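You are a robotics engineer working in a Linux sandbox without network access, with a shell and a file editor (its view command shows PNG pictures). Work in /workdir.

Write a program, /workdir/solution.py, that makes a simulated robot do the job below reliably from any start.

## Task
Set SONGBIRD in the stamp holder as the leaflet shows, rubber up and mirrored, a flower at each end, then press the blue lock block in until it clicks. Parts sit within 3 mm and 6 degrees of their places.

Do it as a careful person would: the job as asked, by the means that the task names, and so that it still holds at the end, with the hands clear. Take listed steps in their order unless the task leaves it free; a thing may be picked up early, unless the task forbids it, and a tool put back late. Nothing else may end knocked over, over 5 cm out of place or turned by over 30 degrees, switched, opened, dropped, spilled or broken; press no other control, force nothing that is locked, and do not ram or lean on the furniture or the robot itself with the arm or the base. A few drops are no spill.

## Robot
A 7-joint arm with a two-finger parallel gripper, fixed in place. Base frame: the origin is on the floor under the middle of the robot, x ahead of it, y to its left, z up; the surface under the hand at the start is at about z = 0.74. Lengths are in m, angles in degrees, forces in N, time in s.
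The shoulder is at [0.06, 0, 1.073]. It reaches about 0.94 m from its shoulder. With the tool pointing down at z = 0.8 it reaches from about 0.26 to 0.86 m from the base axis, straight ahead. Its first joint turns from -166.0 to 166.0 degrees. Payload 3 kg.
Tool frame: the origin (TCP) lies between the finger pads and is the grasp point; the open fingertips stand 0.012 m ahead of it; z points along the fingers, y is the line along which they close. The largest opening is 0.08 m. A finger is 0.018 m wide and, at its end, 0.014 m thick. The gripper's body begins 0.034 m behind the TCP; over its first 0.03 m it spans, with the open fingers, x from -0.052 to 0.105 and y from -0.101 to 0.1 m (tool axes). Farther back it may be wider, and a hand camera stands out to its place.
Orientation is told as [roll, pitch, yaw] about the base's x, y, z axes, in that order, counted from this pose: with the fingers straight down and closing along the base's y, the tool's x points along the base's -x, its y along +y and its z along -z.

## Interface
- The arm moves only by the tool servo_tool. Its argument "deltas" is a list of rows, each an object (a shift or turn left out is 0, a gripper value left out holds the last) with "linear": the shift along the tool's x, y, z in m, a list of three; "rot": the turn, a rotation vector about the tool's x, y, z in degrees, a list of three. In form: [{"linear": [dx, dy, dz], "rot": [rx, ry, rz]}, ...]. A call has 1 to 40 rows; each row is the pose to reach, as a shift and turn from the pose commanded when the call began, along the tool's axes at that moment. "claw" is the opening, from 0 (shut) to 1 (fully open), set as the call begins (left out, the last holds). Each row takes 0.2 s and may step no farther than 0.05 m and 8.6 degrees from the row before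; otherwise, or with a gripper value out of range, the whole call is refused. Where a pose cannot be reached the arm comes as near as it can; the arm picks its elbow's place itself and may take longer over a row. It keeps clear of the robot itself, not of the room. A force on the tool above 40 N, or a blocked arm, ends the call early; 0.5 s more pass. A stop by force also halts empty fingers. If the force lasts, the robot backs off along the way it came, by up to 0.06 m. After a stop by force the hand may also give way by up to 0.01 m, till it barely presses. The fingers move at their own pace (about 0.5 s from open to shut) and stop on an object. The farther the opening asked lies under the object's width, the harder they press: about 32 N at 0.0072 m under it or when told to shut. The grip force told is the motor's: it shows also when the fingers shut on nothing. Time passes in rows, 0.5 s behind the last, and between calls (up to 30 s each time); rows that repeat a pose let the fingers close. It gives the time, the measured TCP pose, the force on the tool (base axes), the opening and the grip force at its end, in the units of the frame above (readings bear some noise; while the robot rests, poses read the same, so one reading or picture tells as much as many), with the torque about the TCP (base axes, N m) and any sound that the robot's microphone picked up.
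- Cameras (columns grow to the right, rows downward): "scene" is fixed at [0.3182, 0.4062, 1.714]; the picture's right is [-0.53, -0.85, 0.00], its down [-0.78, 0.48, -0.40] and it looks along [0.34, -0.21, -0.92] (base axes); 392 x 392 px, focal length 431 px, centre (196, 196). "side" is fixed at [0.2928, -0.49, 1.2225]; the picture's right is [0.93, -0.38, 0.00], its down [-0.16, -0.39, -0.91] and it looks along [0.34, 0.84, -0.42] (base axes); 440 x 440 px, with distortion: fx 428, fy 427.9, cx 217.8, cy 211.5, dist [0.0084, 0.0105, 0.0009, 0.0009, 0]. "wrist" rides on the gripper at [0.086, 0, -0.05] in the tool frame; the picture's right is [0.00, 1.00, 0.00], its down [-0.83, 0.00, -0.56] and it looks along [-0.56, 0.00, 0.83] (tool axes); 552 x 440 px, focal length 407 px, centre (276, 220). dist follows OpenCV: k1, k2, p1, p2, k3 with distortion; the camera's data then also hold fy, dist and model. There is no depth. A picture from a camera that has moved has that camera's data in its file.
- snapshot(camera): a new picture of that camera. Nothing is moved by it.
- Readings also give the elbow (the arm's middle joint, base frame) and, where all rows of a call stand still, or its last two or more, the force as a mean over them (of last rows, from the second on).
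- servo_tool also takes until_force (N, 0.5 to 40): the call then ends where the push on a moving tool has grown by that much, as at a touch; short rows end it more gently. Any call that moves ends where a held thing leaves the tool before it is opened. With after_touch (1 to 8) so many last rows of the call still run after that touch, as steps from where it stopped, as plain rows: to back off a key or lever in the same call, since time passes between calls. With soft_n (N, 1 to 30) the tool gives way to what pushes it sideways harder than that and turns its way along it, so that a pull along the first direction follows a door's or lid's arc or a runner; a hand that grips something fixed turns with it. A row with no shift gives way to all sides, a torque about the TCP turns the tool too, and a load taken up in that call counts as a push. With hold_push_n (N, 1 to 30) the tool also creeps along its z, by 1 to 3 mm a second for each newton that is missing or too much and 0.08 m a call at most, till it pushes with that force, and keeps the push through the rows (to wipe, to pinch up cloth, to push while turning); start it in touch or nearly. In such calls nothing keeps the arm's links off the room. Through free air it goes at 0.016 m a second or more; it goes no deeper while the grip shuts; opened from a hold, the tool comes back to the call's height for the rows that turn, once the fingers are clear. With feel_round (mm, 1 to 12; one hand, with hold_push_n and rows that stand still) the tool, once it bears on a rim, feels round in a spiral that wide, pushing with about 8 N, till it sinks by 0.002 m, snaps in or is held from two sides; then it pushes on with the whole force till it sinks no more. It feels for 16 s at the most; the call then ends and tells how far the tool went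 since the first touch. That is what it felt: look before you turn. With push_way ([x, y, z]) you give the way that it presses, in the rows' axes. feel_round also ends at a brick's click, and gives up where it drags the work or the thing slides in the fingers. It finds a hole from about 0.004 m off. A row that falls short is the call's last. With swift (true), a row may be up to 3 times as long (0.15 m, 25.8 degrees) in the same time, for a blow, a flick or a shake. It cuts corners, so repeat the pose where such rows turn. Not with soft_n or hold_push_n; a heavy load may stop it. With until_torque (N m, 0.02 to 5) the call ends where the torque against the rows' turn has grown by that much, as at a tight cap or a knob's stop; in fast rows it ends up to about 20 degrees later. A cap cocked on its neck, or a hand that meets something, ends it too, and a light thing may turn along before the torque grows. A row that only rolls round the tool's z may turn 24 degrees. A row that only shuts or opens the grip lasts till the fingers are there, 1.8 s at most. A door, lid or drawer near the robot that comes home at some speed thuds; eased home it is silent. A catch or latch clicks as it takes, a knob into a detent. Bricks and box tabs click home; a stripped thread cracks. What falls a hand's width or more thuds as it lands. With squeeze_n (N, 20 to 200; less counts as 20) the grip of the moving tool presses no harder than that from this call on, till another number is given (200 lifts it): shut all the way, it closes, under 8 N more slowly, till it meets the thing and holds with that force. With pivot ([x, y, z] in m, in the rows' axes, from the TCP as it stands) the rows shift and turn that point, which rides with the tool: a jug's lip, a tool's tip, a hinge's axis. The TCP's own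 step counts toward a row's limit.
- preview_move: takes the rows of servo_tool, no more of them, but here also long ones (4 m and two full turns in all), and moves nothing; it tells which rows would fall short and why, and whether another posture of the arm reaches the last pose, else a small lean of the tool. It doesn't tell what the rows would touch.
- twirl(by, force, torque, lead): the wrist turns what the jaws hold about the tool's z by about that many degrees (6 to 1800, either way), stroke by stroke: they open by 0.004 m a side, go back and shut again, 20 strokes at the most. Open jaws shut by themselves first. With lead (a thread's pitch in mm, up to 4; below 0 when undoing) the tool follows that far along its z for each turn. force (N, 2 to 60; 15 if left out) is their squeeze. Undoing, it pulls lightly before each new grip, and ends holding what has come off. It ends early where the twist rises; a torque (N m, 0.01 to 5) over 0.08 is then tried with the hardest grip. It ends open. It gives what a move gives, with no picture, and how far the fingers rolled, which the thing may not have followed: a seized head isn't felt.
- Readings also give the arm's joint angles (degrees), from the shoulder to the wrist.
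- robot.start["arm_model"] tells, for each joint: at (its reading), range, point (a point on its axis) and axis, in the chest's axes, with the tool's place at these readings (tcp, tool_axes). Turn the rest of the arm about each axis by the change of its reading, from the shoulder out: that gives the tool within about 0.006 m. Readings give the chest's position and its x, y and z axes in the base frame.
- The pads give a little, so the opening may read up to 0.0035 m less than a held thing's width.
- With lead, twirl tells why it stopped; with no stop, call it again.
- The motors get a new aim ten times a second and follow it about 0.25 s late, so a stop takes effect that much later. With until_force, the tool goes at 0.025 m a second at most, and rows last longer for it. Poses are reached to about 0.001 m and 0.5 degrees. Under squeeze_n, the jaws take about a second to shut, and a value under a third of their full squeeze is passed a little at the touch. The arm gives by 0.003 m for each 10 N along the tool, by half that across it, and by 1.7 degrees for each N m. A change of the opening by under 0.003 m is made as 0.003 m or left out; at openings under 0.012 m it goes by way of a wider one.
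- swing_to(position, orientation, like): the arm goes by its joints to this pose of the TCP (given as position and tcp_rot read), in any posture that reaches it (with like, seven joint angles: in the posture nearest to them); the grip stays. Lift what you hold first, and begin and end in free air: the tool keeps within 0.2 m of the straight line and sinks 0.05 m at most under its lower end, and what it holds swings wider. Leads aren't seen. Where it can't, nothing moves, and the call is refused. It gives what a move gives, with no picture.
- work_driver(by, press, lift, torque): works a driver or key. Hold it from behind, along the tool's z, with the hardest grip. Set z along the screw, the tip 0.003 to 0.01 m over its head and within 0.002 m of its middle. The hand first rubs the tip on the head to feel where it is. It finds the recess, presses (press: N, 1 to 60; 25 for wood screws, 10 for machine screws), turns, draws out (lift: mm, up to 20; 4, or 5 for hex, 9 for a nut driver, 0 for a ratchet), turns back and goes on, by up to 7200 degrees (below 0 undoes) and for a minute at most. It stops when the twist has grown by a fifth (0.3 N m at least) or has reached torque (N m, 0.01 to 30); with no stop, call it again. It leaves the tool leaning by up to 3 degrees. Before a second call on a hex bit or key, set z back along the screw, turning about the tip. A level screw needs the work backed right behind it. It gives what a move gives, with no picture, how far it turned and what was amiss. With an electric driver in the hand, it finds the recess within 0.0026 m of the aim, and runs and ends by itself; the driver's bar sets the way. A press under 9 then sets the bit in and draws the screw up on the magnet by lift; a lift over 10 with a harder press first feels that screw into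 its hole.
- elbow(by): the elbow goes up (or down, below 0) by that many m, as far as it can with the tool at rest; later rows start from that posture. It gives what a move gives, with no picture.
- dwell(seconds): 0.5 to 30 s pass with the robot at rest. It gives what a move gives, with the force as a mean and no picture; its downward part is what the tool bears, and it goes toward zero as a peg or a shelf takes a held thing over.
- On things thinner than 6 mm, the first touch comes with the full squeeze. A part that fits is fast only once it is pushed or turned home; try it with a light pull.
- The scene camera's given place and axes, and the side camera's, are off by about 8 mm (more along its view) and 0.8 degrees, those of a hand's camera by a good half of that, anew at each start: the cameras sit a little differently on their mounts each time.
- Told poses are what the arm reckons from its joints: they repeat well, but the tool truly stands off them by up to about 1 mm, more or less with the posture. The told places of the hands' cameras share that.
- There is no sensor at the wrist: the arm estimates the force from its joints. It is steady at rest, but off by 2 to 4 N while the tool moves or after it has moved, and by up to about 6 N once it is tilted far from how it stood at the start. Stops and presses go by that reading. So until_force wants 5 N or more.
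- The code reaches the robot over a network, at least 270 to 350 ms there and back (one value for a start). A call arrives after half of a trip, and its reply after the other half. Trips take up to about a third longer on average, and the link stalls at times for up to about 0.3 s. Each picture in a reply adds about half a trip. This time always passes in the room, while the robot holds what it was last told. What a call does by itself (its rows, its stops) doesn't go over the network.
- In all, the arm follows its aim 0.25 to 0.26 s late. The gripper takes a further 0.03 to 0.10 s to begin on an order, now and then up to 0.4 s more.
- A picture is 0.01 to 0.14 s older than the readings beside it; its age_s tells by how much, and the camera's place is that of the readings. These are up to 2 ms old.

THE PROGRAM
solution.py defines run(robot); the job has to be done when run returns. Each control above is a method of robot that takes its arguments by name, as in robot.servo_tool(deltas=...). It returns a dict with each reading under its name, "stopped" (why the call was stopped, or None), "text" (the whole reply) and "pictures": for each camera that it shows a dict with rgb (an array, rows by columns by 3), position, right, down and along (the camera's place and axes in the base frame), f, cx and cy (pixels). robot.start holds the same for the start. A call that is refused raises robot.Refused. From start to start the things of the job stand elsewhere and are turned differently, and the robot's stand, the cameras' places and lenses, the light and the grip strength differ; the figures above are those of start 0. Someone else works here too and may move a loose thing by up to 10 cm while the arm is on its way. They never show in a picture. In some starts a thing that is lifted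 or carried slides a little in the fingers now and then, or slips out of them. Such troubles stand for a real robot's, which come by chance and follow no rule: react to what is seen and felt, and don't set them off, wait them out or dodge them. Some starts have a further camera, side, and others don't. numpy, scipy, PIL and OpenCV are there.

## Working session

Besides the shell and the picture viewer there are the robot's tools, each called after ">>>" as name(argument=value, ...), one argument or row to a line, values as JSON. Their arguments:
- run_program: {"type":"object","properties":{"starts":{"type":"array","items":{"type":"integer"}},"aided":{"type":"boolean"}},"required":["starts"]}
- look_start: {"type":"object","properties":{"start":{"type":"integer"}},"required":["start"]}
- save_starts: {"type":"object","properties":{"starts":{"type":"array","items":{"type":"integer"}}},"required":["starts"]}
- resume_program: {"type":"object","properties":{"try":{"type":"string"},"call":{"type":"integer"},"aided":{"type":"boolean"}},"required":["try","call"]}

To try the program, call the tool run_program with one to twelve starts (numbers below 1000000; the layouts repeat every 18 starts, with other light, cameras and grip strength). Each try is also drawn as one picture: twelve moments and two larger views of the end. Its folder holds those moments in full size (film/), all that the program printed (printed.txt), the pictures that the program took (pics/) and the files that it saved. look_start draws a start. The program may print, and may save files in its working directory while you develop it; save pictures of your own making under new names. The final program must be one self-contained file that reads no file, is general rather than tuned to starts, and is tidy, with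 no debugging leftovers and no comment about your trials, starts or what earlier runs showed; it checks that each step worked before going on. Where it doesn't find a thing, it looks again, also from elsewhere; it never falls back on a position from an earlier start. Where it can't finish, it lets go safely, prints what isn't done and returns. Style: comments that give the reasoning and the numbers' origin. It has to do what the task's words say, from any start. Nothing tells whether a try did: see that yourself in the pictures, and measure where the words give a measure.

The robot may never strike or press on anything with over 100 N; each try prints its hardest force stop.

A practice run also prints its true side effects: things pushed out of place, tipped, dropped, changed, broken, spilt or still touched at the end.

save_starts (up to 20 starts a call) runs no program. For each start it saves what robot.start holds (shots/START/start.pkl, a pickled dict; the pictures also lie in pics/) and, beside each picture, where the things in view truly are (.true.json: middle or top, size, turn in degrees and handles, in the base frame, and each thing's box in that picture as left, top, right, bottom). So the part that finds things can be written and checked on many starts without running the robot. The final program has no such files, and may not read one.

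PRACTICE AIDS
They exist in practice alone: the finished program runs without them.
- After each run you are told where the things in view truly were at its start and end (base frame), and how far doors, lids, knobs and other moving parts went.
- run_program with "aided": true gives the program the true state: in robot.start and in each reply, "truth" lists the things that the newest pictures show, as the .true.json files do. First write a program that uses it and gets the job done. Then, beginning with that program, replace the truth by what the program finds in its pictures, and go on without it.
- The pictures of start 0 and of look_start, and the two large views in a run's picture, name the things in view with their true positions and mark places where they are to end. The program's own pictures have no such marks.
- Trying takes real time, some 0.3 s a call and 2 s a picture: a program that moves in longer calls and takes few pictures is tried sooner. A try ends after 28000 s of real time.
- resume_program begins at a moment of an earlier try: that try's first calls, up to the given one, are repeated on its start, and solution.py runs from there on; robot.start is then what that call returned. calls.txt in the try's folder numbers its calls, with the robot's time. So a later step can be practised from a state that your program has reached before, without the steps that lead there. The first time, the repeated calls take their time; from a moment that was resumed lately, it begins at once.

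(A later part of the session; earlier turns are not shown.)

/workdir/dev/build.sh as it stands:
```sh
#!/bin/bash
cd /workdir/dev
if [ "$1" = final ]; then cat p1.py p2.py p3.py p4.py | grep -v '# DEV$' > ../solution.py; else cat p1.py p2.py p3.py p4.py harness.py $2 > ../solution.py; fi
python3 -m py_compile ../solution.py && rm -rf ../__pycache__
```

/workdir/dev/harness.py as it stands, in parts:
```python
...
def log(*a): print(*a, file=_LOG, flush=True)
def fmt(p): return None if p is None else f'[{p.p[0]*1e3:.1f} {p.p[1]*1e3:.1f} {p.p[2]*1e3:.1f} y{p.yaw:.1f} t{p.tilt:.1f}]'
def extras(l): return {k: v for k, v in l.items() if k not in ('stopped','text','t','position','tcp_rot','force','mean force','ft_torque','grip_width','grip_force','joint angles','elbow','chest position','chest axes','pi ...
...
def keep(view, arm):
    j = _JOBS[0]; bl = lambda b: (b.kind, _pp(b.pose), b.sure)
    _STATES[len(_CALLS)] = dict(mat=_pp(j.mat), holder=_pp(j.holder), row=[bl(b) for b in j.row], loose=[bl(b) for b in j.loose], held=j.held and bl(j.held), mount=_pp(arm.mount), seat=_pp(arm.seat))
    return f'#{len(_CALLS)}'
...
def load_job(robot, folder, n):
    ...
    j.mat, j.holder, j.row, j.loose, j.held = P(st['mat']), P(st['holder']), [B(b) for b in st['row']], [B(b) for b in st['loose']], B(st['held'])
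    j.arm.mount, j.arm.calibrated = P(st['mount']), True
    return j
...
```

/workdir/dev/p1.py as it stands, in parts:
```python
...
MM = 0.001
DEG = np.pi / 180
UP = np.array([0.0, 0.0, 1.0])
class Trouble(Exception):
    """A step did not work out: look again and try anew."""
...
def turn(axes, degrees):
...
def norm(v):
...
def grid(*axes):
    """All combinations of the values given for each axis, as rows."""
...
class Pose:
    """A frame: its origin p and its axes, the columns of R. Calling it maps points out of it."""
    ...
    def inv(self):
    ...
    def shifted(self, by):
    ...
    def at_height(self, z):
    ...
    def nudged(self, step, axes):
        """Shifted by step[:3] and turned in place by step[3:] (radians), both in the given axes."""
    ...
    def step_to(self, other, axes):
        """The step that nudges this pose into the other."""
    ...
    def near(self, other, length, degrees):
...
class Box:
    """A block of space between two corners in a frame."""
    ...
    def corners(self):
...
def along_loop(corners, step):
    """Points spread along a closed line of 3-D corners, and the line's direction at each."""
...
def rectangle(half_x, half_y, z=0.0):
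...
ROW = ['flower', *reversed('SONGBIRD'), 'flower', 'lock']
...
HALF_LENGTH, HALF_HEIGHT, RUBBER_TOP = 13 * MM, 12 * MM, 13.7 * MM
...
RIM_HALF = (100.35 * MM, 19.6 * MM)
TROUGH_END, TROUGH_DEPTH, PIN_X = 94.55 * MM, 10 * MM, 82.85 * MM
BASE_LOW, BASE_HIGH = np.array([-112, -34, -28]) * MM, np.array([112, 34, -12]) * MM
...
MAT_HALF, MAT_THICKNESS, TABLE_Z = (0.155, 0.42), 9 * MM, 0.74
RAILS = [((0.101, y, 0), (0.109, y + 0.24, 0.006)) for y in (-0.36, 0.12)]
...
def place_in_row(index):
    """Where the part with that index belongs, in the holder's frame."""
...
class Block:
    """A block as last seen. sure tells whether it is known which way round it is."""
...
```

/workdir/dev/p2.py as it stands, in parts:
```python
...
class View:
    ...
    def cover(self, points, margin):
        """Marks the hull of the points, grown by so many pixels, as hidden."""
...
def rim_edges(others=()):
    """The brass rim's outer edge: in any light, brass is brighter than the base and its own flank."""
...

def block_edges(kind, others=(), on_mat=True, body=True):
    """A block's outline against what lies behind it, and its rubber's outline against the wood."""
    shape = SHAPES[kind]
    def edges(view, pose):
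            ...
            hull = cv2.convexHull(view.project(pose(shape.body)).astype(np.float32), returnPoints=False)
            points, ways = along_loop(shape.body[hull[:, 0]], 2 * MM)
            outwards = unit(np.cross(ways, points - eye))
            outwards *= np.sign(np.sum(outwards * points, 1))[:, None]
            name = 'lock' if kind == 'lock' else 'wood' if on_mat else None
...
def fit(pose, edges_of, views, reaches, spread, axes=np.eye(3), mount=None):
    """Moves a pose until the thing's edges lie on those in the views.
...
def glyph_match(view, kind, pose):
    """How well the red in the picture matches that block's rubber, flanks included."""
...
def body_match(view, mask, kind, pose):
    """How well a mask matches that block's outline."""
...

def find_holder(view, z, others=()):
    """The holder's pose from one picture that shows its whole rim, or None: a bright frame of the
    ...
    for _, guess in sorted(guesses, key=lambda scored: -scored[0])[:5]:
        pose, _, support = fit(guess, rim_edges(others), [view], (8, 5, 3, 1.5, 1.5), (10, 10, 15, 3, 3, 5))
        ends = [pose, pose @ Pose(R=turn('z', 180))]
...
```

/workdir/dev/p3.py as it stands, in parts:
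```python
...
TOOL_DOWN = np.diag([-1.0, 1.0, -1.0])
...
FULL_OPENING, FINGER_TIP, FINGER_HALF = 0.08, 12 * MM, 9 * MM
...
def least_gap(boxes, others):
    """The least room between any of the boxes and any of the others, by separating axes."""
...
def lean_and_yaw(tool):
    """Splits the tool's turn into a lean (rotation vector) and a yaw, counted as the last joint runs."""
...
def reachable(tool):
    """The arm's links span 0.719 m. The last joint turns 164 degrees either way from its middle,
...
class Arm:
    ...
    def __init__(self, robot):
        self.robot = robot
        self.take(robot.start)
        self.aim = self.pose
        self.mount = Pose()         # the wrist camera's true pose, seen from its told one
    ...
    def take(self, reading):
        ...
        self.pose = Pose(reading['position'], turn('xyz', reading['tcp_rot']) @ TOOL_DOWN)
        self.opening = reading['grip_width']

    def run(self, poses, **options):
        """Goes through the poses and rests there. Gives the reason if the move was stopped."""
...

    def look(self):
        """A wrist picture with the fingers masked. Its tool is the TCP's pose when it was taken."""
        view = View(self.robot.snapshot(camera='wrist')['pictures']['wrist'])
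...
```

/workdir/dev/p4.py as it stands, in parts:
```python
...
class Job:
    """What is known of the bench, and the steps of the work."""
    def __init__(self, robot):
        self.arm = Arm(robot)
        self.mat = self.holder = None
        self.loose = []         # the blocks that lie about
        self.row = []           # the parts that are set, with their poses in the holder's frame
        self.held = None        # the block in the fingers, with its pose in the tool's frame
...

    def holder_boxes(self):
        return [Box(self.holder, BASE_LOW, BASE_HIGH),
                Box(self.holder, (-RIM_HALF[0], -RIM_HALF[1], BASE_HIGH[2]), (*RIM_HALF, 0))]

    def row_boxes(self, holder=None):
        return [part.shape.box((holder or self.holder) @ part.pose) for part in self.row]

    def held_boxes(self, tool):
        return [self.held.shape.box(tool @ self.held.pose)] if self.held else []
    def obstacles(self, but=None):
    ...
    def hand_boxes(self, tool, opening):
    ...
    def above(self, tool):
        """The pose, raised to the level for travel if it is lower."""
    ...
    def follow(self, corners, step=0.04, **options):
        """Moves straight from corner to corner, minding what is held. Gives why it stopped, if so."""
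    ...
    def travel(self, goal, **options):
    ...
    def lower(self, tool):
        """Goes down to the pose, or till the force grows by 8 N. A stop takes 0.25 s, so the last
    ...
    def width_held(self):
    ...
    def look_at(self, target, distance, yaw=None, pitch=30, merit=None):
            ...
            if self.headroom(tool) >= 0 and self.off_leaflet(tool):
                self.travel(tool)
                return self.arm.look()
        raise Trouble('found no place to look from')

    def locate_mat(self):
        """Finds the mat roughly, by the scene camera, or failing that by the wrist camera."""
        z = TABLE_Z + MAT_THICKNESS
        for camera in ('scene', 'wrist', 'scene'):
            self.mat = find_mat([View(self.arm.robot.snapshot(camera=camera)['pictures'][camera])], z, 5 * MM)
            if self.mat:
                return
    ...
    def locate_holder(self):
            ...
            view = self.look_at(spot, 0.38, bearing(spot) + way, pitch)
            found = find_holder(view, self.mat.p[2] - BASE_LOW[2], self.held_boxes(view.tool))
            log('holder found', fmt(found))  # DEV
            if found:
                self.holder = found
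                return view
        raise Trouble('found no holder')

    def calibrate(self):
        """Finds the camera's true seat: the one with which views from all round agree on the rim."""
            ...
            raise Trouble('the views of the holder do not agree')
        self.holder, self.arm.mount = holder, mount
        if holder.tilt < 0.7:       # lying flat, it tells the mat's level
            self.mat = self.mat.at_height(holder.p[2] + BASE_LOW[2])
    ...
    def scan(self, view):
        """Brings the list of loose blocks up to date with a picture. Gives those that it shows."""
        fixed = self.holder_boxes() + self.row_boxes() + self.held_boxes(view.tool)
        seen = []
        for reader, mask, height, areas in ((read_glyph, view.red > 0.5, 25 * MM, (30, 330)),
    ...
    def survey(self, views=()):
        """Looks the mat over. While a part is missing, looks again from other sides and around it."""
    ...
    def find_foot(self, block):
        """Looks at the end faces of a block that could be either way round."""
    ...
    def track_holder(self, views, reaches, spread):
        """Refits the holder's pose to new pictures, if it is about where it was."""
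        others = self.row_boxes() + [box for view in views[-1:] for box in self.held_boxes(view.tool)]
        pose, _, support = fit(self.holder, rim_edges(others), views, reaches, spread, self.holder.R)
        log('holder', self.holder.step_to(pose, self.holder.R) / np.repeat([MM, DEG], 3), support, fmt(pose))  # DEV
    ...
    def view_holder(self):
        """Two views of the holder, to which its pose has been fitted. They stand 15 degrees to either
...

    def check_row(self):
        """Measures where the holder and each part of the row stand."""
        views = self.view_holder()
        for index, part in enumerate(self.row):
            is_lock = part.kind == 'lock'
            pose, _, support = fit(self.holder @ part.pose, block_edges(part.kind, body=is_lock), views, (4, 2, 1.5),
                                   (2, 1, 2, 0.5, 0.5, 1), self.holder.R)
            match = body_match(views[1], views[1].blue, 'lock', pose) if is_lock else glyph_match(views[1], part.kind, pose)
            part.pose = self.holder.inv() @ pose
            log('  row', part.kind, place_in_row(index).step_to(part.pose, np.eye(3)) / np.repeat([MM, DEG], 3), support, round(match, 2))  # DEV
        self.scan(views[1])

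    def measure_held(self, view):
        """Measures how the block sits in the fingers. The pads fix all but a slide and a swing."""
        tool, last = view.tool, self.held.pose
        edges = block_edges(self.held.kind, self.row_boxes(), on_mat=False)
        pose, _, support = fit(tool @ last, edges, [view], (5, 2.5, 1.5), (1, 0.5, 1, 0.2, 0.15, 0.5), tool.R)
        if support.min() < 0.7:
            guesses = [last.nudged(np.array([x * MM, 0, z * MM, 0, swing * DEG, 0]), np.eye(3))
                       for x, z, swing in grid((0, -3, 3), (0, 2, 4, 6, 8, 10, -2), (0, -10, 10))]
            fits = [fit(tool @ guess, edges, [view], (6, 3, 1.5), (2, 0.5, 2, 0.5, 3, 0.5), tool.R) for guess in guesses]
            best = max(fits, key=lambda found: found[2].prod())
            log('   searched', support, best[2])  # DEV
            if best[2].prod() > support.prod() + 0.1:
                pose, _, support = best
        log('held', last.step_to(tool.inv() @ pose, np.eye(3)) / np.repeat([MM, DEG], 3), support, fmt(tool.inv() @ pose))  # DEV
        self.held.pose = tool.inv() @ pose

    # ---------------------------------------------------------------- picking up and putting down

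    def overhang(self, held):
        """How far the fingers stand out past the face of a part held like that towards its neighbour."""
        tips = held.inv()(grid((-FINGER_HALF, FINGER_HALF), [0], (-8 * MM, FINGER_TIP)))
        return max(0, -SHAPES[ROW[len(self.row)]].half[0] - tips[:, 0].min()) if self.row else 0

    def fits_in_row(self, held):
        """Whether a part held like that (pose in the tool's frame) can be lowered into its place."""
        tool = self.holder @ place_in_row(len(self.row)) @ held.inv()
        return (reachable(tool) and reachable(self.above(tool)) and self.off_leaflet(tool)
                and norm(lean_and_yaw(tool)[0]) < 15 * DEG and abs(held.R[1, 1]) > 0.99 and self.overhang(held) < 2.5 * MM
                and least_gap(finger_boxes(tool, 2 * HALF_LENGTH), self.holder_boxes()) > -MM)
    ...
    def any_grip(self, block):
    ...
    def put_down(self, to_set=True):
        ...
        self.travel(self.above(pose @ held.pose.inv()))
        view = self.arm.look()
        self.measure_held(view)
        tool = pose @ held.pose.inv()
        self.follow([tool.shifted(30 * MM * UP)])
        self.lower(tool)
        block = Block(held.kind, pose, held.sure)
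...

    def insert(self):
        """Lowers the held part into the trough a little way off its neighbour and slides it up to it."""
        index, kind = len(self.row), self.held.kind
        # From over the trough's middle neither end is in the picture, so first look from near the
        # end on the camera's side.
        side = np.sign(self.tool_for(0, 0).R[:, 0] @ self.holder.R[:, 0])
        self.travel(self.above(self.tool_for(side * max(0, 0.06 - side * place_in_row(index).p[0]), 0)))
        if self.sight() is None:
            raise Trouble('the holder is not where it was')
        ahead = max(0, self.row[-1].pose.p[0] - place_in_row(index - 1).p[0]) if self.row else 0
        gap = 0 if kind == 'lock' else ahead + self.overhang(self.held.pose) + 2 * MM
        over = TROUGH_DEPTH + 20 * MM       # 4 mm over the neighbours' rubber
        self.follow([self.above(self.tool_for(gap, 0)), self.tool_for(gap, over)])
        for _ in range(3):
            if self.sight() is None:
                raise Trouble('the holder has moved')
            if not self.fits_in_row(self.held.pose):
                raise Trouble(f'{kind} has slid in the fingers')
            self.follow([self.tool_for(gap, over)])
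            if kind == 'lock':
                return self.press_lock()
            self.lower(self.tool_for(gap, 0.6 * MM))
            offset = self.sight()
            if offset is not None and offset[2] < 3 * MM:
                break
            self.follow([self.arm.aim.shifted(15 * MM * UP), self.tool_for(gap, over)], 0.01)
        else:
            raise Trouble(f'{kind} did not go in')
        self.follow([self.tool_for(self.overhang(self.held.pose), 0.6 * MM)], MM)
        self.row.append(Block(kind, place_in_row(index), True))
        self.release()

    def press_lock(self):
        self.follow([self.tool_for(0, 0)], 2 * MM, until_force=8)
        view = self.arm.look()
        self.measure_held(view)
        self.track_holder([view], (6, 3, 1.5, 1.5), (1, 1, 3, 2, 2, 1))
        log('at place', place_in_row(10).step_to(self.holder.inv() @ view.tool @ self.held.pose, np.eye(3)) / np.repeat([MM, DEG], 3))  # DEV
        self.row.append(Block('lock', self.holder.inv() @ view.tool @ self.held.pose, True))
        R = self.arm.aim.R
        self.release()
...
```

```bash
cd /workdir/runs; for r in 007_start0 011_start0 011_start5 012_start5 009_start5 010_start0 013_start0; do echo == $r; awk '/pick lock/{f=1} f' $r/log.txt | grep -E "^(held|pick|offset|holder|at place|   searched)" | cut -c1-150 | head -14; done; echo; grep -E "^(held|offset|holder|   searched)" 012_start5/log.txt | cut -c1-150 | head -30
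```

```text
== 007_start0
pick lock [686.1 -77.8 773.1 y166.4 t180.0] opening 0.034
held [ 0.97 -0.49 -1.47 -0.01  0.    0.09] [0.92] [0.8 -0.5 10.8 y0.1 t179.8]
held [ 0.73 -0.07 -0.71 -0.01 -0.    0.05] [1.] [1.5 -0.6 10.1 y0.2 t179.8]
holder [ 0.18  1.02  0.66 -0.   -0.   -0.03] [0.98] [535.6 270.7 776.8 y-125.8 t2.0]
offset [ 0.1  -0.03 39.92]
held [ 0.03 -0.04 -0.06 -0.02 -0.    0.07] [1.] [1.5 -0.6 10.0 y0.2 t179.8]
holder [-0.11  0.31 -0.07 -0.    0.   -0.03] [0.96] [535.9 270.6 776.7 y-125.8 t2.0]
offset [ 0.75 -0.54 29.6 ]
held [ 0.11  0.01 -0.06 -0.02 -0.    0.11] [1.] [1.7 -0.6 10.0 y0.3 t179.8]
holder [-0.46 -1.35 -0.79 -0.59 -0.38  0.07] [0.99 1.  ] [535.1 271.8 775.9 y-125.7 t1.3]
pick lock [593.9 212.9 773.2 y-119.7 t180.0] opening 0.034
held [ 1.05 -0.54 -1.38 -0.01  0.    0.12] [0.84] [1.2 -0.5 11.1 y0.4 t179.8]
held [ 0.69 -0.08 -0.69 -0.01 -0.    0.06] [1.] [1.9 -0.6 10.4 y0.4 t179.8]
holder [ 0.6   1.13  0.38 -0.    0.   -0.06] [0.96] [535.6 270.7 776.3 y-125.8 t1.3]
== 011_start0
pick lock [684.2 -76.4 774.0 y-13.7 t180.0] opening 0.034
held [ 0.49 -0.4  -1.15 -0.01  0.    0.07] [1.] [0.3 -0.4 11.2 y0.2 t179.9]
held [ 0.47 -0.04 -0.45 -0.02 -0.    0.13] [1.] [0.8 -0.4 10.8 y0.3 t179.9]
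holder [ 0.25  0.99  0.27 -0.    0.   -0.01] [1.] [535.6 270.8 776.6 y-126.0 t1.8]
offset [-1.13  0.29 40.45]
held [-0.07 -0.04  0.07 -0.02 -0.    0.1 ] [1.] [0.7 -0.5 10.9 y0.4 t179.9]
holder [-0.07  0.15  0.01 -0.    0.    0.01] [1.] [535.8 270.8 776.6 y-126.0 t1.8]
offset [-0.69  0.24 29.96]
holder [-0.41 -1.03 -0.23 -0.21  0.08  0.2 ] [0.83 0.99] [535.2 271.7 776.3 y-125.8 t1.7]
== 011_start5
pick lock [811.7 323.3 771.6 y-137.4 t160.0] opening 0.034
held [-0.91  0.09  0.17 -0.    0.02  0.  ] [1.] [5.4 0.1 10.0 y179.8 t160.0]
held [ 0.39  0.   -0.35  0.02 -0.01 -0.13] [1.] [5.7 0.1 9.6 y179.7 t160.0]
pick lock [615.7 345.2 773.2 y-40.2 t180.0] opening 0.034
held [-0.68  0.12 -0.27 -0.02  0.    0.06] [1.] [-0.4 0.1 12.7 y-0.2 t179.8]
held [-0.28 -0.01  0.3  -0.01  0.    0.04] [0.92] [-0.7 0.1 13.0 y-0.2 t179.8]
holder [-0.42 -0.2  -0.2   0.    0.   -0.02] [0.96] [450.2 418.9 776.0 y-59.1 t0.2]
offset [ 0.7   0.27 35.06]
held [ 0.08 -0.02 -0.02 -0.01  0.    0.02] [0.97] [-0.6 0.1 13.0 y-0.1 t179.8]
holder [-0.14  0.01  0.21  0.   -0.    0.02] [0.98] [450.2 419.0 776.2 y-59.1 t0.2]
offset [ 0.71  0.08 30.11]
== 012_start5
== 009_start5
pick lock [809.4 321.4 770.6 y-137.7 t170.0] opening 0.034
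held [-0.68 -0.08  0.28 -0.    0.02  0.  ] [1.] [1.7 -0.1 10.2 y-179.8 t169.8]
held [-0.19  0.02  0.13  0.01  0.02 -0.04] [1.] [1.5 -0.1 10.4 y-179.8 t169.8]
pick lock [616.8 344.0 773.1 y-139.5 t180.0] opening 0.034
held [-0.11  0.   -0.18 -0.04  0.    0.19] [1.] [-0.2 0.0 12.7 y0.1 t179.6]
held [-0.16 -0.08  0.22 -0.01  0.    0.08] [0.92] [-0.4 -0.1 12.9 y0.2 t179.6]
holder [-0.49  0.3   0.03 -0.   -0.    0.01] [0.97] [450.7 419.2 776.1 y-59.2 t0.2]
offset [ 0.72  0.14 35.3 ]
held [-0.   -0.03 -0.02 -0.01  0.    0.05] [0.97] [-0.4 -0.1 12.9 y0.3 t179.6]
holder [-0.12 -0.01  0.14 -0.   -0.   -0.03] [0.97] [450.6 419.3 776.3 y-59.2 t0.2]
offset [ 0.39  0.28 30.27]
held [ 0.16 -0.02 -0.05 -0.01  0.    0.07] [0.94] [-0.2 -0.1 12.8 y0.3 t179.6]
holder [ 0.09 -0.01 -0.05  0.    0.   -0.03] [1.] [450.7 419.2 776.2 y-59.3 t0.2]
offset [ 0.33  0.15 11.11]
== 010_start0
== 013_start0

held [ 0.2  -0.26  0.4  -0.    0.    0.01] [0.97] [-0.5 -0.2 13.4 y-0.2 t179.8]
holder [-0.16  0.22 -0.08  0.   -0.   -0.01] [0.97] [450.3 419.1 775.9 y-59.1 t0.2]
offset [ 0.75  0.02 30.11]
held [-0.04 -0.09 -0.08 -0.02  0.    0.07] [0.83] [-0.5 -0.2 13.3 y-0.1 t179.8]
holder [ 0.12  0.03  0.18 -0.    0.   -0.09] [1.] [450.4 419.0 776.1 y-59.2 t0.2]
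offset [-0.8   0.09  7.61]
held [-0.01 -0.1   0.08 -0.02  0.    0.03] [0.81] [-0.5 -0.3 13.4 y-0.1 t179.8]
holder [ 0.1  -0.2  -0.04  0.    0.    0.08] [1.] [450.3 418.8 776.0 y-59.1 t0.2]
offset [0.03 0.13 8.39]
held [-0.18  0.04  0.19 -0.01  0.    0.  ] [0.83] [-0.7 -0.3 13.6 y-0.1 t179.8]
holder [-0.08 -0.19  0.04  0.    0.    0.03] [1.] [450.1 418.8 776.1 y-59.1 t0.2]
offset [ 0.89 -0.03  8.37]
held [ 0.03  0.07 -0.13 -0.02  0.    0.09] [0.75] [-0.7 -0.2 13.5 y0.0 t179.8]
holder [-0.16  0.08  0.    0.    0.    0.08] [1.] [450.1 419.0 776.1 y-59.0 t0.2]
offset [-0.19 -0.17  8.29]
held [ 0.05  0.05 -0.04 -0.02  0.    0.12] [0.81] [-0.6 -0.2 13.4 y0.1 t179.7]
holder [-0.04 -0.01 -0.02  0.    0.   -0.02] [1.] [450.1 419.0 776.1 y-59.0 t0.2]
offset [-0.5  -0.26  7.92]
held [ 2.91  0.17 -1.64  0.   -0.   -0.  ] [0.79] [2.3 -0.0 11.8 y0.1 t179.7]
holder [ 0.39 -0.26  0.01  0.    0.    0.  ] [1.] [450.1 418.6 776.1 y-59.0 t0.2]
offset [ 1.66 -0.3   3.95]
holder [-0.21  0.43  0.24  0.28  0.22  0.03] [1.] [450.3 419.0 776.3 y-59.0 t0.3]
holder [-0.12  0.15  0.24 -0.49  0.15 -0.09] [1.] [450.4 419.1 776.6 y-59.1 t0.3]
holder [ 0.04  0.09  0.24 -0.01  0.17 -0.02] [1.] [450.5 419.2 776.8 y-59.1 t0.4]
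holder [-0.26  0.14  0.05 -0.01  0.11 -0.02] [1.] [450.5 419.4 776.9 y-59.1 t0.5]
holder [-0.09  0.02 -0.07  0.25 -0.05  0.06] [1.] [450.4 419.5 776.8 y-59.1 t0.4]
holder [ 0.25  0.11  0.36  0.05  0.24 -0.02] [1.] [450.7 419.4 777.1 y-59.1 t0.7]
holder [-0.19  0.14 -0.24  0.03 -0.19  0.03] [1.] [450.7 419.6 776.9 y-59.1 t0.5]
```

```bash
cd /workdir/dev; cp p4.py p4_old.py; python3 - <<'EOF'
import re
s = open('p2.py').read()
s = s.replace('''def block_edges(kind, others=(), on_mat=True, body=True):
    """A block's outline against what lies behind it, and its rubber's outline against the wood."""''',
'''def block_edges(kind, others=(), on_mat=True, body=True, floor=0.0):
    """A block's outline, over the level floor, against what lies behind it, and its rubber's
    outline against the wood."""''')
s = s.replace('''            points, ways = along_loop(shape.body[hull[:, 0]], 2 * MM)
''', '''            points, ways = along_loop(shape.body[hull[:, 0]], 2 * MM)
            points, ways = (column[pose(points)[:, 2] > floor] for column in (points, ways))
''')
open('p2.py', 'w').write(s)

s = open('p3.py').read()
s = s.replace('''        self.robot = robot
        self.take(robot.start)''', '''        self.robot = robot
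        self.clicked = False        # whether a snap was heard since this was last cleared
        self.take(robot.start)''')
s = s.replace('''        self.opening = reading['grip_width']
''', '''        self.opening = reading['grip_width']
        self.clicked |= any(word in str(reading.get('heard')) for word in ('snap', 'click'))
''')
s = s.replace('''    def look(self):
''', '''    def push(self, force, **options):
        """Pushes along the fingers with that force for two seconds."""
        self.take(self.robot.servo_tool(deltas=[{}] * 10, hold_push_n=force, **options))
        log('   push', force, options or '', fmt(self.pose), 'F', self.reading.get('mean force'), self.reading['stopped'] or '', extras(self.reading))  # DEV
        self.aim = self.pose

    def look(self):
''')
open('p3.py', 'w').write(s)

s = open('p4.py').read()
s = s.replace('''        self.mat = self.holder = None
''', '''        self.mat = self.holder = None
        self.holder_home = None     # where the holder lay before the robot shifted it
''')
s = s.replace('''    def holder_boxes(self):
        return [Box(self.holder, BASE_LOW, BASE_HIGH),
                Box(self.holder, (-RIM_HALF[0], -RIM_HALF[1], BASE_HIGH[2]), (*RIM_HALF, 0))]
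''', '''    def holder_boxes(self):
        return [Box(self.holder, BASE_LOW, BASE_HIGH),
                Box(self.holder, (-RIM_HALF[0], -RIM_HALF[1], BASE_HIGH[2]), (*RIM_HALF, 0))]

    def past_edge(self, points):
        """How far the points lie past the mat's near edge; below 0 they are over the bare table."""
        return self.mat.inv()(points)[..., 0] + MAT_HALF[0]
''')
s = s.replace('''    def row_boxes(self, holder=None):
        return [part.shape.box((holder or self.holder) @ part.pose) for part in self.row]''',
'''    def row_boxes(self):
        return [part.shape.box(self.holder @ part.pose) for part in self.row]''')
s = s.replace('''                self.travel(tool)
                return self.arm.look()
        raise Trouble('found no place to look from')
''', '''                self.travel(tool)
                return self.past_held(self.arm.look())
        raise Trouble('found no place to look from')

    def past_held(self, view):
        """The view with the held block masked."""
        for box in self.held_boxes(view.tool):
            view.cover(box.corners(), 6)
        return view
''')
s = s.replace('''find_holder(view, self.mat.p[2] - BASE_LOW[2], self.held_boxes(view.tool))''', '''find_holder(view, self.mat.p[2] - BASE_LOW[2])''')
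s = s.replace('''            if found:
                self.holder = found
                return view
''', '''            if found:
                if not (self.holder and found.near(self.holder, 20 * MM, 10)):
                    self.holder_home = found
                self.holder = found
                return view
''')
s = s.replace('''        self.holder, self.arm.mount = holder, mount
''', '''        self.holder = self.holder_home = holder
        self.arm.mount = mount
''')
s = s.replace('''        fixed = self.holder_boxes() + self.row_boxes() + self.held_boxes(view.tool)
''', '''        fixed = self.holder_boxes() + self.row_boxes()
''')
s = s.replace('''        others = self.row_boxes() + [box for view in views[-1:] for box in self.held_boxes(view.tool)]
        pose, _, support = fit(self.holder, rim_edges(others), views, reaches, spread, self.holder.R)''',
'''        pose, _, support = fit(self.holder, rim_edges(self.row_boxes()), views, reaches, spread, self.holder.R)''')
a = s.index('    def check_row(self):'); b = s.index('    # ---------------------------------------------------------------- picking up')
s = s[:a] + '''    def check_row(self):
        """Measures where the holder and each part of the row stand. From the first part that is
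        missing or off its place, the parts count as loose again."""
        views = self.view_holder()
        sound = len(self.row)
        found = []
        for index, part in enumerate(self.row):
            is_lock = part.kind == 'lock'
            edges = block_edges(part.kind, body=is_lock, floor=self.holder.p[2] + 6 * MM)
            fits = [fit(self.holder @ part.pose.shifted([along * MM, 0, 0]), edges, views, (4, 2, 1.5),
                        (2, 1, 2, 0.5, 0.5, 1), self.holder.R) for along in (0, 3)]
            pose, _, support = max(fits, key=lambda fitted: fitted[2].mean())
            match = max(body_match(view, view.blue, 'lock', pose) if is_lock else glyph_match(view, part.kind, pose)
                        for view in views)
            part.pose = self.holder.inv() @ pose
            off = place_in_row(index).step_to(part.pose, np.eye(3))
            log('  row', part.kind, off / np.repeat([MM, DEG], 3), support, round(match, 2))  # DEV
            found.append(match > 0.5 and support.max() > 0.6)
            # The task allows 3 mm and 6 degrees; the rest is left for the error of measuring. The
            # lock stands up to 2 mm high till it is pressed.
            if not (found[-1] and norm(off[:2]) < 2.5 * MM and abs(off[2]) < (4 if is_lock else 2.5) * MM
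                    and norm(off[3:]) < 4 * DEG):
                sound = min(sound, index)
        log('ROW BAD from', sound) if sound < len(self.row) else None  # DEV
        self.loose += [Block(part.kind, self.holder @ part.pose, True)
                       for part, is_there in zip(self.row[sound:], found[sound:]) if is_there]
        del self.row[sound:]
        self.scan(views[1])

    def measure_held(self, view, floor=0.0):
        """Measures how the block sits in the fingers. The pads fix all but a slide and a swing."""
        tool, last = view.tool, self.held.pose
        edges = block_edges(self.held.kind, self.row_boxes(), on_mat=False, floor=floor)
        pose, _, support = fit(tool @ last, edges, [view], (5, 2.5, 1.5), (1, 0.5, 1, 0.2, 0.15, 0.5), tool.R)
        if support.min() < 0.7:
            guesses = [last.nudged(np.array([x * MM, 0, z * MM, 0, swing * DEG, 0]), np.eye(3))
                       for x, z, swing in grid((0, -3, 3), (0, 2, 4, 6, 8, 10, -2), (0, -10, 10))]
            fits = [fit(tool @ guess, edges, [view], (6, 3, 1.5), (2, 0.5, 2, 0.5, 3, 0.5), tool.R) for guess in guesses]
            best = max(fits, key=lambda found: found[2].prod())
            log('   searched', support, best[2])  # DEV
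            if best[2].prod() > support.prod() + 0.1:
                pose, _, support = best
        log('held', last.step_to(tool.inv() @ pose, np.eye(3)) / np.repeat([MM, DEG], 3), support, fmt(tool.inv() @ pose))  # DEV
        self.held.pose = tool.inv() @ pose
        return self.past_held(view)

''' + s[b:]
s = s.replace('''        view = self.arm.look()
        self.measure_held(view)
        tool = pose @ held.pose.inv()
        self.follow([tool.shifted(30 * MM * UP)])
''', '''        self.scan(self.measure_held(self.arm.look()))
        tool = pose @ held.pose.inv()
        if least_gap(self.hand_boxes(tool, self.width_held() + 7 * MM) + self.held_boxes(tool.shifted(3 * MM * UP)),
                     self.obstacles()) < 0:
            raise Trouble(f'the place for {held.kind} is not free')
        self.follow([tool.shifted(30 * MM * UP)])
''')
s = s.replace('''        view = self.arm.look()
        self.measure_held(view)
        # So short''', '''        view = self.measure_held(self.arm.look(), self.holder(place_in_row(len(self.row)).p)[2] - MM)
        # So short''')
a = s.index('    def insert(self):')
s = s[:a] + '''    def insert(self):
        """Lowers the held part into the trough a little way off its neighbour and slides it up to it."""
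        index, kind = len(self.row), self.held.kind
        # From over the trough's middle neither end is in the picture, so first look from near the
        # end on the camera's side.
        side = np.sign(self.tool_for(0, 0).R[:, 0] @ self.holder.R[:, 0])
        self.travel(self.above(self.tool_for(side * max(0, 0.06 - side * place_in_row(index).p[0]), 0)))
        if self.sight() is None:
            raise Trouble('the holder is not where it was')
        ahead = max(0, self.row[-1].pose.p[0] - place_in_row(index - 1).p[0]) if self.row else 0
        gap = 0 if kind == 'lock' else ahead + self.overhang(self.held.pose) + 2 * MM
        over = TROUGH_DEPTH + 20 * MM       # 4 mm over the neighbours' rubber
        self.follow([self.above(self.tool_for(gap, 0)), self.tool_for(gap, over)])
        for _ in range(3):
            if self.sight() is None:
                raise Trouble('the holder has moved')
            if not self.fits_in_row(self.held.pose):
                raise Trouble(f'{kind} has slid in the fingers')
            self.follow([self.tool_for(gap, over)])
            if self.thread_lock() if kind == 'lock' else self.seat_block(gap):
                self.row.append(Block(kind, place_in_row(index), True))
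                return self.release()
            self.follow([self.arm.aim.shifted(15 * MM * UP), self.tool_for(gap, over)], 0.01)
        raise Trouble(f'{kind} did not go in')

    def seat_block(self, gap):
        """Gives whether the block went down into the trough; if so, it has been slid to its place."""
        self.lower(self.tool_for(gap, 0.6 * MM))
        offset = self.sight()
        if offset is None or offset[2] > 3 * MM:
            return False
        self.follow([self.tool_for(self.overhang(self.held.pose), 0.6 * MM)], MM)
        return True

    def thread_lock(self):
        """Gives whether the hole in the lock's foot went over the pin, whose top is 9 mm over the
        trough's floor. The hole's chamfer takes up about 1 mm; the trough guides the lock across,
        so only the places along it need to be tried."""
        self.arm.clicked = False
        for along in (0, -1, 1, -2, 2):
            self.follow([self.tool_for(along * MM, 12 * MM)], 3 * MM, until_force=8)
            self.follow([self.tool_for(along * MM, 2.5 * MM)], 0.8 * MM, until_force=11)
            offset = self.sight()
            if offset is None or offset[2] < 5.5 * MM:
                return offset is not None
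            self.follow([self.arm.aim.shifted(4 * MM * UP)], 2 * MM)
        return False

    def press_lock(self):
        """Presses on the lock with the shut fingertips, harder and harder till it clicks."""
        tools = [self.holder @ place_in_row(len(ROW) - 1) @ Pose((HALF_HEIGHT + FINGER_TIP) * UP, turn('z', way) @ TOOL_DOWN)
                 for way in (0, 180)]
        tool = min(tools, key=lambda t: (not reachable(t), abs(lean_and_yaw(t)[1] - lean_and_yaw(self.arm.aim)[1])))
        on_holder = self.holder.inv() @ tool
        self.travel(self.above(tool), claw=0)
        if not self.track_holder([self.arm.look()], (8, 4, 2, 1.5), (1.5, 1.5, 1.5, 0.05, 0.05, 0.5)):
            raise Trouble('the holder has moved')
        self.follow([self.holder @ on_holder.shifted(7 * MM * UP)], 0.01)
        self.follow([self.holder @ on_holder.shifted(-4 * MM * UP)], MM, until_force=6)
        for force in (15, 22, 30):      # push fits take up to about 25 N
            self.arm.push(force)
            if self.arm.clicked:
                break
        else:
            self.follow([self.arm.aim.shifted(self.arm.aim.R[:, 2] * 5 * MM)], 0.5 * MM, until_force=8)
        self.follow([self.holder @ on_holder.shifted(12 * MM * UP)], 3 * MM)
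        if not self.arm.clicked:
            raise Trouble('the lock did not click')

    def firmness(self, holder):
        """By what margin the holder bears a push on its pin without tipping over the mat's edge. It
        does where its middle and pin are over the mat, where it is all off the mat, and where it
        leans from the edge, about square to it, with its LOCK end on the table."""
        middle, pin = self.past_edge(holder([[0, 0, 0], [PIN_X, 0, 0]]))
        return max(min(middle, pin), -self.past_edge(holder(rectangle(*BASE_HIGH[:2]))).max(),
                   -middle if middle - pin > 0.9 * PIN_X else -1)

    def firm_place(self):
        """The nearest free place where the holder is firm, or None. It is lifted level to the first
        pose given and rests at the second. It stays within 45 mm and 25 degrees of where it lay."""
        home, now, choices = self.holder_home, self.holder, []
        blocks = [block.box for block in self.loose] + [Box(self.mat, *rail) for rail in RAILS]
        for x, y, yaw in grid(range(-45, 46, 5), (0, -20, 20), range(-25, 26, 5)):
            level = Pose(home.p + self.mat.R @ [x * MM, y * MM, 0], turn('z', home.yaw + yaw))
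            level = level.at_height(self.mat.p[2] - BASE_LOW[2])
            firmness = self.firmness(level)
            if np.hypot(x, y) > 45 or firmness < 8 * MM:
                continue
            step = now.step_to(level, np.eye(3))
            room = least_gap([Box(now.nudged(k * step, np.eye(3)), BASE_LOW, BASE_HIGH) for k in (0.5, 1)], blocks)
            leans = self.past_edge(level.p) < 0
            if room > 6 * MM:
                # Margin counts most, then room for the fingers beside the blocks; leaning comes last.
                cost = (-10 * min(firmness, 20 * MM) - min(room, 25 * MM) + 0.2 * norm(step[:3]) + 0.02 * norm(step[3:])
                        + leans * (0.2 + self.past_edge(level([PIN_X, 0, 0])) - self.past_edge(level.p) + PIN_X))
                choices.append((cost, level))
        if not choices:
            return None
        level = min(choices, key=lambda choice: choice[0])[1]
        if self.past_edge(level.p) > 0:
            return level, level
        edge = self.mat @ Pose([-MAT_HALF[0], 0, 0])
        lean = np.arcsin(MAT_THICKNESS / self.past_edge(level(rectangle(*BASE_HIGH[:2]))).min())
        return level, edge @ Pose(R=turn('y', lean / DEG)) @ edge.inv() @ level

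    def steady_holder(self):
        """Shifts a holder that would tip under the press, by the rim's long walls at its middle."""
        log('firmness', self.firmness(self.holder) / MM, self.past_edge(self.holder([[0, 0, 0], [PIN_X, 0, 0]])) / MM)  # DEV
        places = self.firmness(self.holder) < 5 * MM and self.firm_place()
        if not places:
            return
        level, rest = places
        log('shift holder', fmt(self.holder), fmt(rest))  # DEV
        # The fingertips stay 2 mm over the base.
        grips = [Pose((BASE_HIGH[2] + 2 * MM + FINGER_TIP) * UP, turn('z', way) @ TOOL_DOWN) for way in (0, 180)]
        grip = min(grips, key=lambda g: (not (reachable(self.holder @ g) and reachable(rest @ g)),
                                         abs(lean_and_yaw(self.holder @ g)[1] - lean_and_yaw(self.arm.aim)[1])))
        width = 2 * RIM_HALF[1]
        self.travel(self.above(self.holder @ grip).shifted(30 * MM * UP), claw=(width + 10 * MM) / FULL_OPENING)
        if not self.track_holder([self.arm.look()], (8, 4, 2, 1.5), (1.5, 1.5, 1.5, 0.05, 0.05, 0.5)):
            raise Trouble('the holder has moved')
        self.follow([self.holder @ grip.shifted(25 * MM * UP)])
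        if self.follow([self.holder @ grip], 5 * MM, until_force=8):
            raise Trouble('the fingers met something beside the holder')
        self.arm.grip(0)
        if -4 * MM < self.arm.opening - width < 1.5 * MM:
            lift = 4 * MM * UP
            start = Pose(self.holder.p, turn('z', self.holder.yaw)).at_height(level.p[2])
            self.follow([(pose @ grip).shifted(lift) for pose in (start, level, rest)], 3 * MM)
            self.follow([(rest @ grip).shifted(-MM * UP)], 0.8 * MM, until_force=6)
            self.holder = self.arm.pose @ grip.inv()
        self.arm.grip(width + 10 * MM)
        self.follow([self.above(self.arm.aim)], 0.02)
        self.check_row()
        log('firmness', self.firmness(self.holder) / MM)  # DEV

    def set_next(self):
        """Fetches the next part of the row and sets it."""
        kind = ROW[len(self.row)]
        if not any(block.kind == kind for block in self.loose):
            self.survey()
        blocks = [block for block in self.loose if block.kind == kind]
        if not blocks:
            raise Trouble(f'found no {kind}')
        block = min(blocks, key=lambda b: (not self.setting_grip(b, b.pose), norm(b.pose.p - self.arm.aim.p)))
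        self.find_foot(block)
        if not (block.sure and self.setting_grip(block, block.pose)):
            self.pick(block, lambda: self.any_grip(block))
            block = self.put_down()
            self.find_foot(block)
        self.pick(block, lambda: self.setting_grip(block, block.pose))
        self.insert()

    def recover(self):
        """Gets the hand into free air and looks anew. A block that is still held goes into the row
        if it can, else back on the mat."""
        if not self.held and self.arm.opening > 5 * MM and self.arm.reading['grip_force'] > 5:
            self.arm.grip(self.arm.opening + 8 * MM)
        self.follow([self.above(self.arm.aim)], 0.02)
        if not self.arm.calibrated:
            return
        if self.held:
            self.measure_held(self.arm.look())
        self.check_row()
        if self.held and self.held.kind == ROW[len(self.row)] and self.held.sure and self.fits_in_row(self.held.pose):
            self.insert()
            self.check_row()
        elif self.held:
            self.put_down(False)

    def work(self):
        """Gives whether the job is done and checked."""
        troubled = False
        for _ in range(20):
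            try:
                if troubled:
                    self.recover()
                if not self.arm.calibrated:
                    self.locate_mat()
                    self.survey(self.calibrate())
                while len(self.row) < len(ROW):
                    log('=====', ROW[len(self.row)])  # DEV
                    count = len(self.row)
                    self.steady_holder()
                    self.set_next()
                    self.check_row()
                    if len(self.row) <= count:
                        raise Trouble(f'{ROW[len(self.row)]} is not in its place')
                self.press_lock()
                self.check_row()
                if len(self.row) == len(ROW):
                    return True
            except Trouble as trouble:
                print(trouble)
                log('TROUBLE', trouble)  # DEV
                troubled = True
                if 'found no' in str(trouble): return  # DEV


def run(robot):
    print(Job(robot).work())
'''
open('p4.py', 'w').write(s)
s = open('p2.py').read()
s = s.replace("def find_holder(view, z, others=()):", "def find_holder(view, z):").replace("fit(guess, rim_edges(others), [view], (8, 5, 3", "fit(guess, rim_edges(), [view], (8, 5, 3")
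open('p2.py', 'w').write(s)
EOF
sed -i "s/held=j.held and bl(j.held),/held=j.held and bl(j.held), home=_pp(j.holder_home),/; s/j.arm.mount, j.arm.calibrated = P(st\['mount'\]), True/j.arm.mount, j.arm.calibrated, j.holder_home = P(st['mount']), True, P(st.get('home', st['holder']))/" harness.py
./build.sh
```

```text
(no output)
```

>>> run_program(
  starts=[0,4,5],
  aided=true,
)

```text
start 0: the program ran to its end; ended at 608 s after 366 calls; force stops 0; side effects: none; picture: runs/014_start0/film.png
truly, at the start (base frame, m): brass stamp holder middle [0.534, 0.271, 0.762], turned -125.0 degrees; flower block middle [0.632, 0.567, 0.762], turned 100.0 degrees; letter d block middle [0.75, 0.419, 0.762], turned 171.0 degrees; letter r block middle [0.624, 0.045, 0.762], turned -4.0 degrees; letter i block middle [0.682, 0.53, 0.762], turned 23.0 degrees; letter b block middle [0.796, 0.181, 0.762], turned 118.0 degrees; letter g block middle [0.804, 0.016, 0.762], turned -174.0 degrees; letter n block middle [0.662, 0.384, 0.762], turned -59.0 degrees; letter o block middle [0.643, 0.105, 0.762], turned -89.0 degrees; letter s block middle [0.69, 0.489, 0.762], turned -72.0 degrees; flower block middle [0.665, 0.021, 0.762], turned -79.0 degrees; blue lock block middle [0.684, -0.077, 0.761], turned -13.0 degrees; letter a block middle [0.643, 0.495, 0.762], turned -90.0 degrees; word stamp project board middle [0.673, 0.27, 0.747], turned -90.0 degrees
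truly, at the end (base frame, m): brass stamp holder middle [0.561, 0.276, 0.763], turned -106.0 degrees; flower block middle [0.543, 0.214, 0.78], turned 74.0 degrees; letter d block middle [0.58, 0.343, 0.78], turned -105.0 degrees; letter r block middle [0.575, 0.326, 0.78], turned -106.0 degrees; letter i block middle [0.571, 0.312, 0.78], turned -105.0 degrees; letter b block middle [0.567, 0.298, 0.78], turned -106.0 degrees; letter g block middle [0.562, 0.281, 0.78], turned -106.0 degrees; letter n block middle [0.558, 0.264, 0.78], turned -106.0 degrees; letter o block middle [0.553, 0.247, 0.78], turned -106.0 degrees; letter s block middle [0.547, 0.23, 0.78], turned -106.0 degrees; flower block middle [0.584, 0.359, 0.78], turned -106.0 degrees; blue lock block middle [0.538, 0.196, 0.779], turned 74.0 degrees; word stamp project board middle [0.673, 0.27, 0.747], turned -90.0 degrees; letter a block middle [0.643, 0.495, 0.762], turned -90.0 degrees; letter e block middle [0.723, 0.06, 0.762], turned -89.0 degrees; word stamp leaflet middle [0.952, 0.262, 0.873], turned -90.0 degrees
True

start 4: the program ran to its end; ended at 358 s after 177 calls; force stops 0; side effects: none; picture: runs/014_start4/film.png
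truly, at the start (base frame, m): brass stamp holder middle [0.478, 0.34, 0.762], turned -119.0 degrees; flower block middle [0.384, 0.639, 0.762], turned -21.0 degrees; letter d block middle [0.552, 0.526, 0.762], turned -21.0 degrees; letter r block middle [0.772, 0.249, 0.762], turned -95.0 degrees; letter i block middle [0.477, 0.651, 0.762], turned -62.0 degrees; letter b block middle [0.715, 0.365, 0.762], turned 82.0 degrees; letter g block middle [0.856, 0.265, 0.762], turned 152.0 degrees; letter n block middle [0.501, 0.555, 0.762], turned -66.0 degrees; letter o block middle [0.646, 0.325, 0.762], turned -121.0 degrees; letter s block middle [0.517, 0.615, 0.762], turned 103.0 degrees; flower block middle [0.783, 0.19, 0.762], turned -43.0 degrees; blue lock block middle [0.871, 0.214, 0.761], turned -45.0 degrees
truly, at the end (base frame, m): brass stamp holder middle [0.452, 0.314, 0.76], turned -124.0 degrees; flower block middle [0.499, 0.384, 0.782], turned 56.0 degrees; letter d block middle [0.408, 0.398, 0.758], turned 45.0 degrees; letter r block middle [0.772, 0.249, 0.762], turned -95.0 degrees; letter i block middle [0.477, 0.651, 0.762], turned -62.0 degrees; letter b block middle [0.715, 0.365, 0.762], turned 82.0 degrees; letter g block middle [0.856, 0.265, 0.762], turned 152.0 degrees; letter n block middle [0.501, 0.555, 0.762], turned -66.0 degrees; letter o block middle [0.646, 0.325, 0.762], turned -121.0 degrees; letter s block middle [0.517, 0.615, 0.762], turned 103.0 degrees; flower block middle [0.783, 0.19, 0.762], turned -43.0 degrees; blue lock block middle [0.871, 0.214, 0.761], turned -45.0 degrees; letter a block middle [0.424, 0.552, 0.762], turned -45.0 degrees; letter t block middle [0.407, 0.683, 0.762], turned -49.0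 degrees
D has slid in the fingers
D is not where it was
found no D
None

start 5: the program ran to its end; ended at 538 s after 333 calls; force stops 0; side effects: none; picture: runs/014_start5/film.png
truly, at the start (base frame, m): brass stamp holder middle [0.45, 0.419, 0.763], turned -59.0 degrees; flower block middle [0.33, 0.677, 0.762], turned -118.0 degrees; letter d block middle [0.537, 0.583, 0.762], turned 95.0 degrees; letter r block middle [0.67, 0.31, 0.762], turned -46.0 degrees; letter i block middle [0.371, 0.69, 0.762], turned 1.0 degrees; letter b block middle [0.638, 0.41, 0.762], turned 55.0 degrees; letter g block middle [0.741, 0.338, 0.762], turned 76.0 degrees; letter n block middle [0.402, 0.619, 0.762], turned -20.0 degrees; letter o block middle [0.567, 0.438, 0.762], turned 137.0 degrees; letter s block middle [0.419, 0.674, 0.762], turned -49.0 degrees; flower block middle [0.713, 0.267, 0.762], turned -43.0 degrees; blue lock block middle [0.809, 0.321, 0.761], turned -138.0 degrees; letter a block middle [0.352, 0.628, 0.762], turned -45.0 degrees; letter t block middle [0.334, 0.759, 0.762], turned -49.0 degrees
truly, at the end (base frame, m): brass stamp holder middle [0.451, 0.42, 0.763], turned -59.0 degrees; flower block middle [0.406, 0.494, 0.78], turned -59.0 degrees; letter d block middle [0.415, 0.48, 0.78], turned -59.0 degrees; letter r block middle [0.424, 0.465, 0.78], turned -59.0 degrees; letter i block middle [0.431, 0.453, 0.78], turned -59.0 degrees; letter b block middle [0.438, 0.44, 0.78], turned -59.0 degrees; letter g block middle [0.448, 0.425, 0.78], turned -59.0 degrees; letter n block middle [0.457, 0.409, 0.78], turned -59.0 degrees; letter o block middle [0.466, 0.394, 0.78], turned -59.0 degrees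; letter s block middle [0.475, 0.379, 0.78], turned -59.0 degrees; flower block middle [0.483, 0.365, 0.78], turned -59.0 degrees; blue lock block middle [0.493, 0.348, 0.779], turned -59.0 degrees; word stamp project board middle [0.532, 0.49, 0.747], turned -45.0 degrees; letter a block middle [0.352, 0.628, 0.762], turned -45.0 degrees; letter t block middle [0.335, 0.759, 0.762], turned -49.0 degrees; letter e block middle [0.716, 0.377, 0.762], turned -44.0 degrees
True
```

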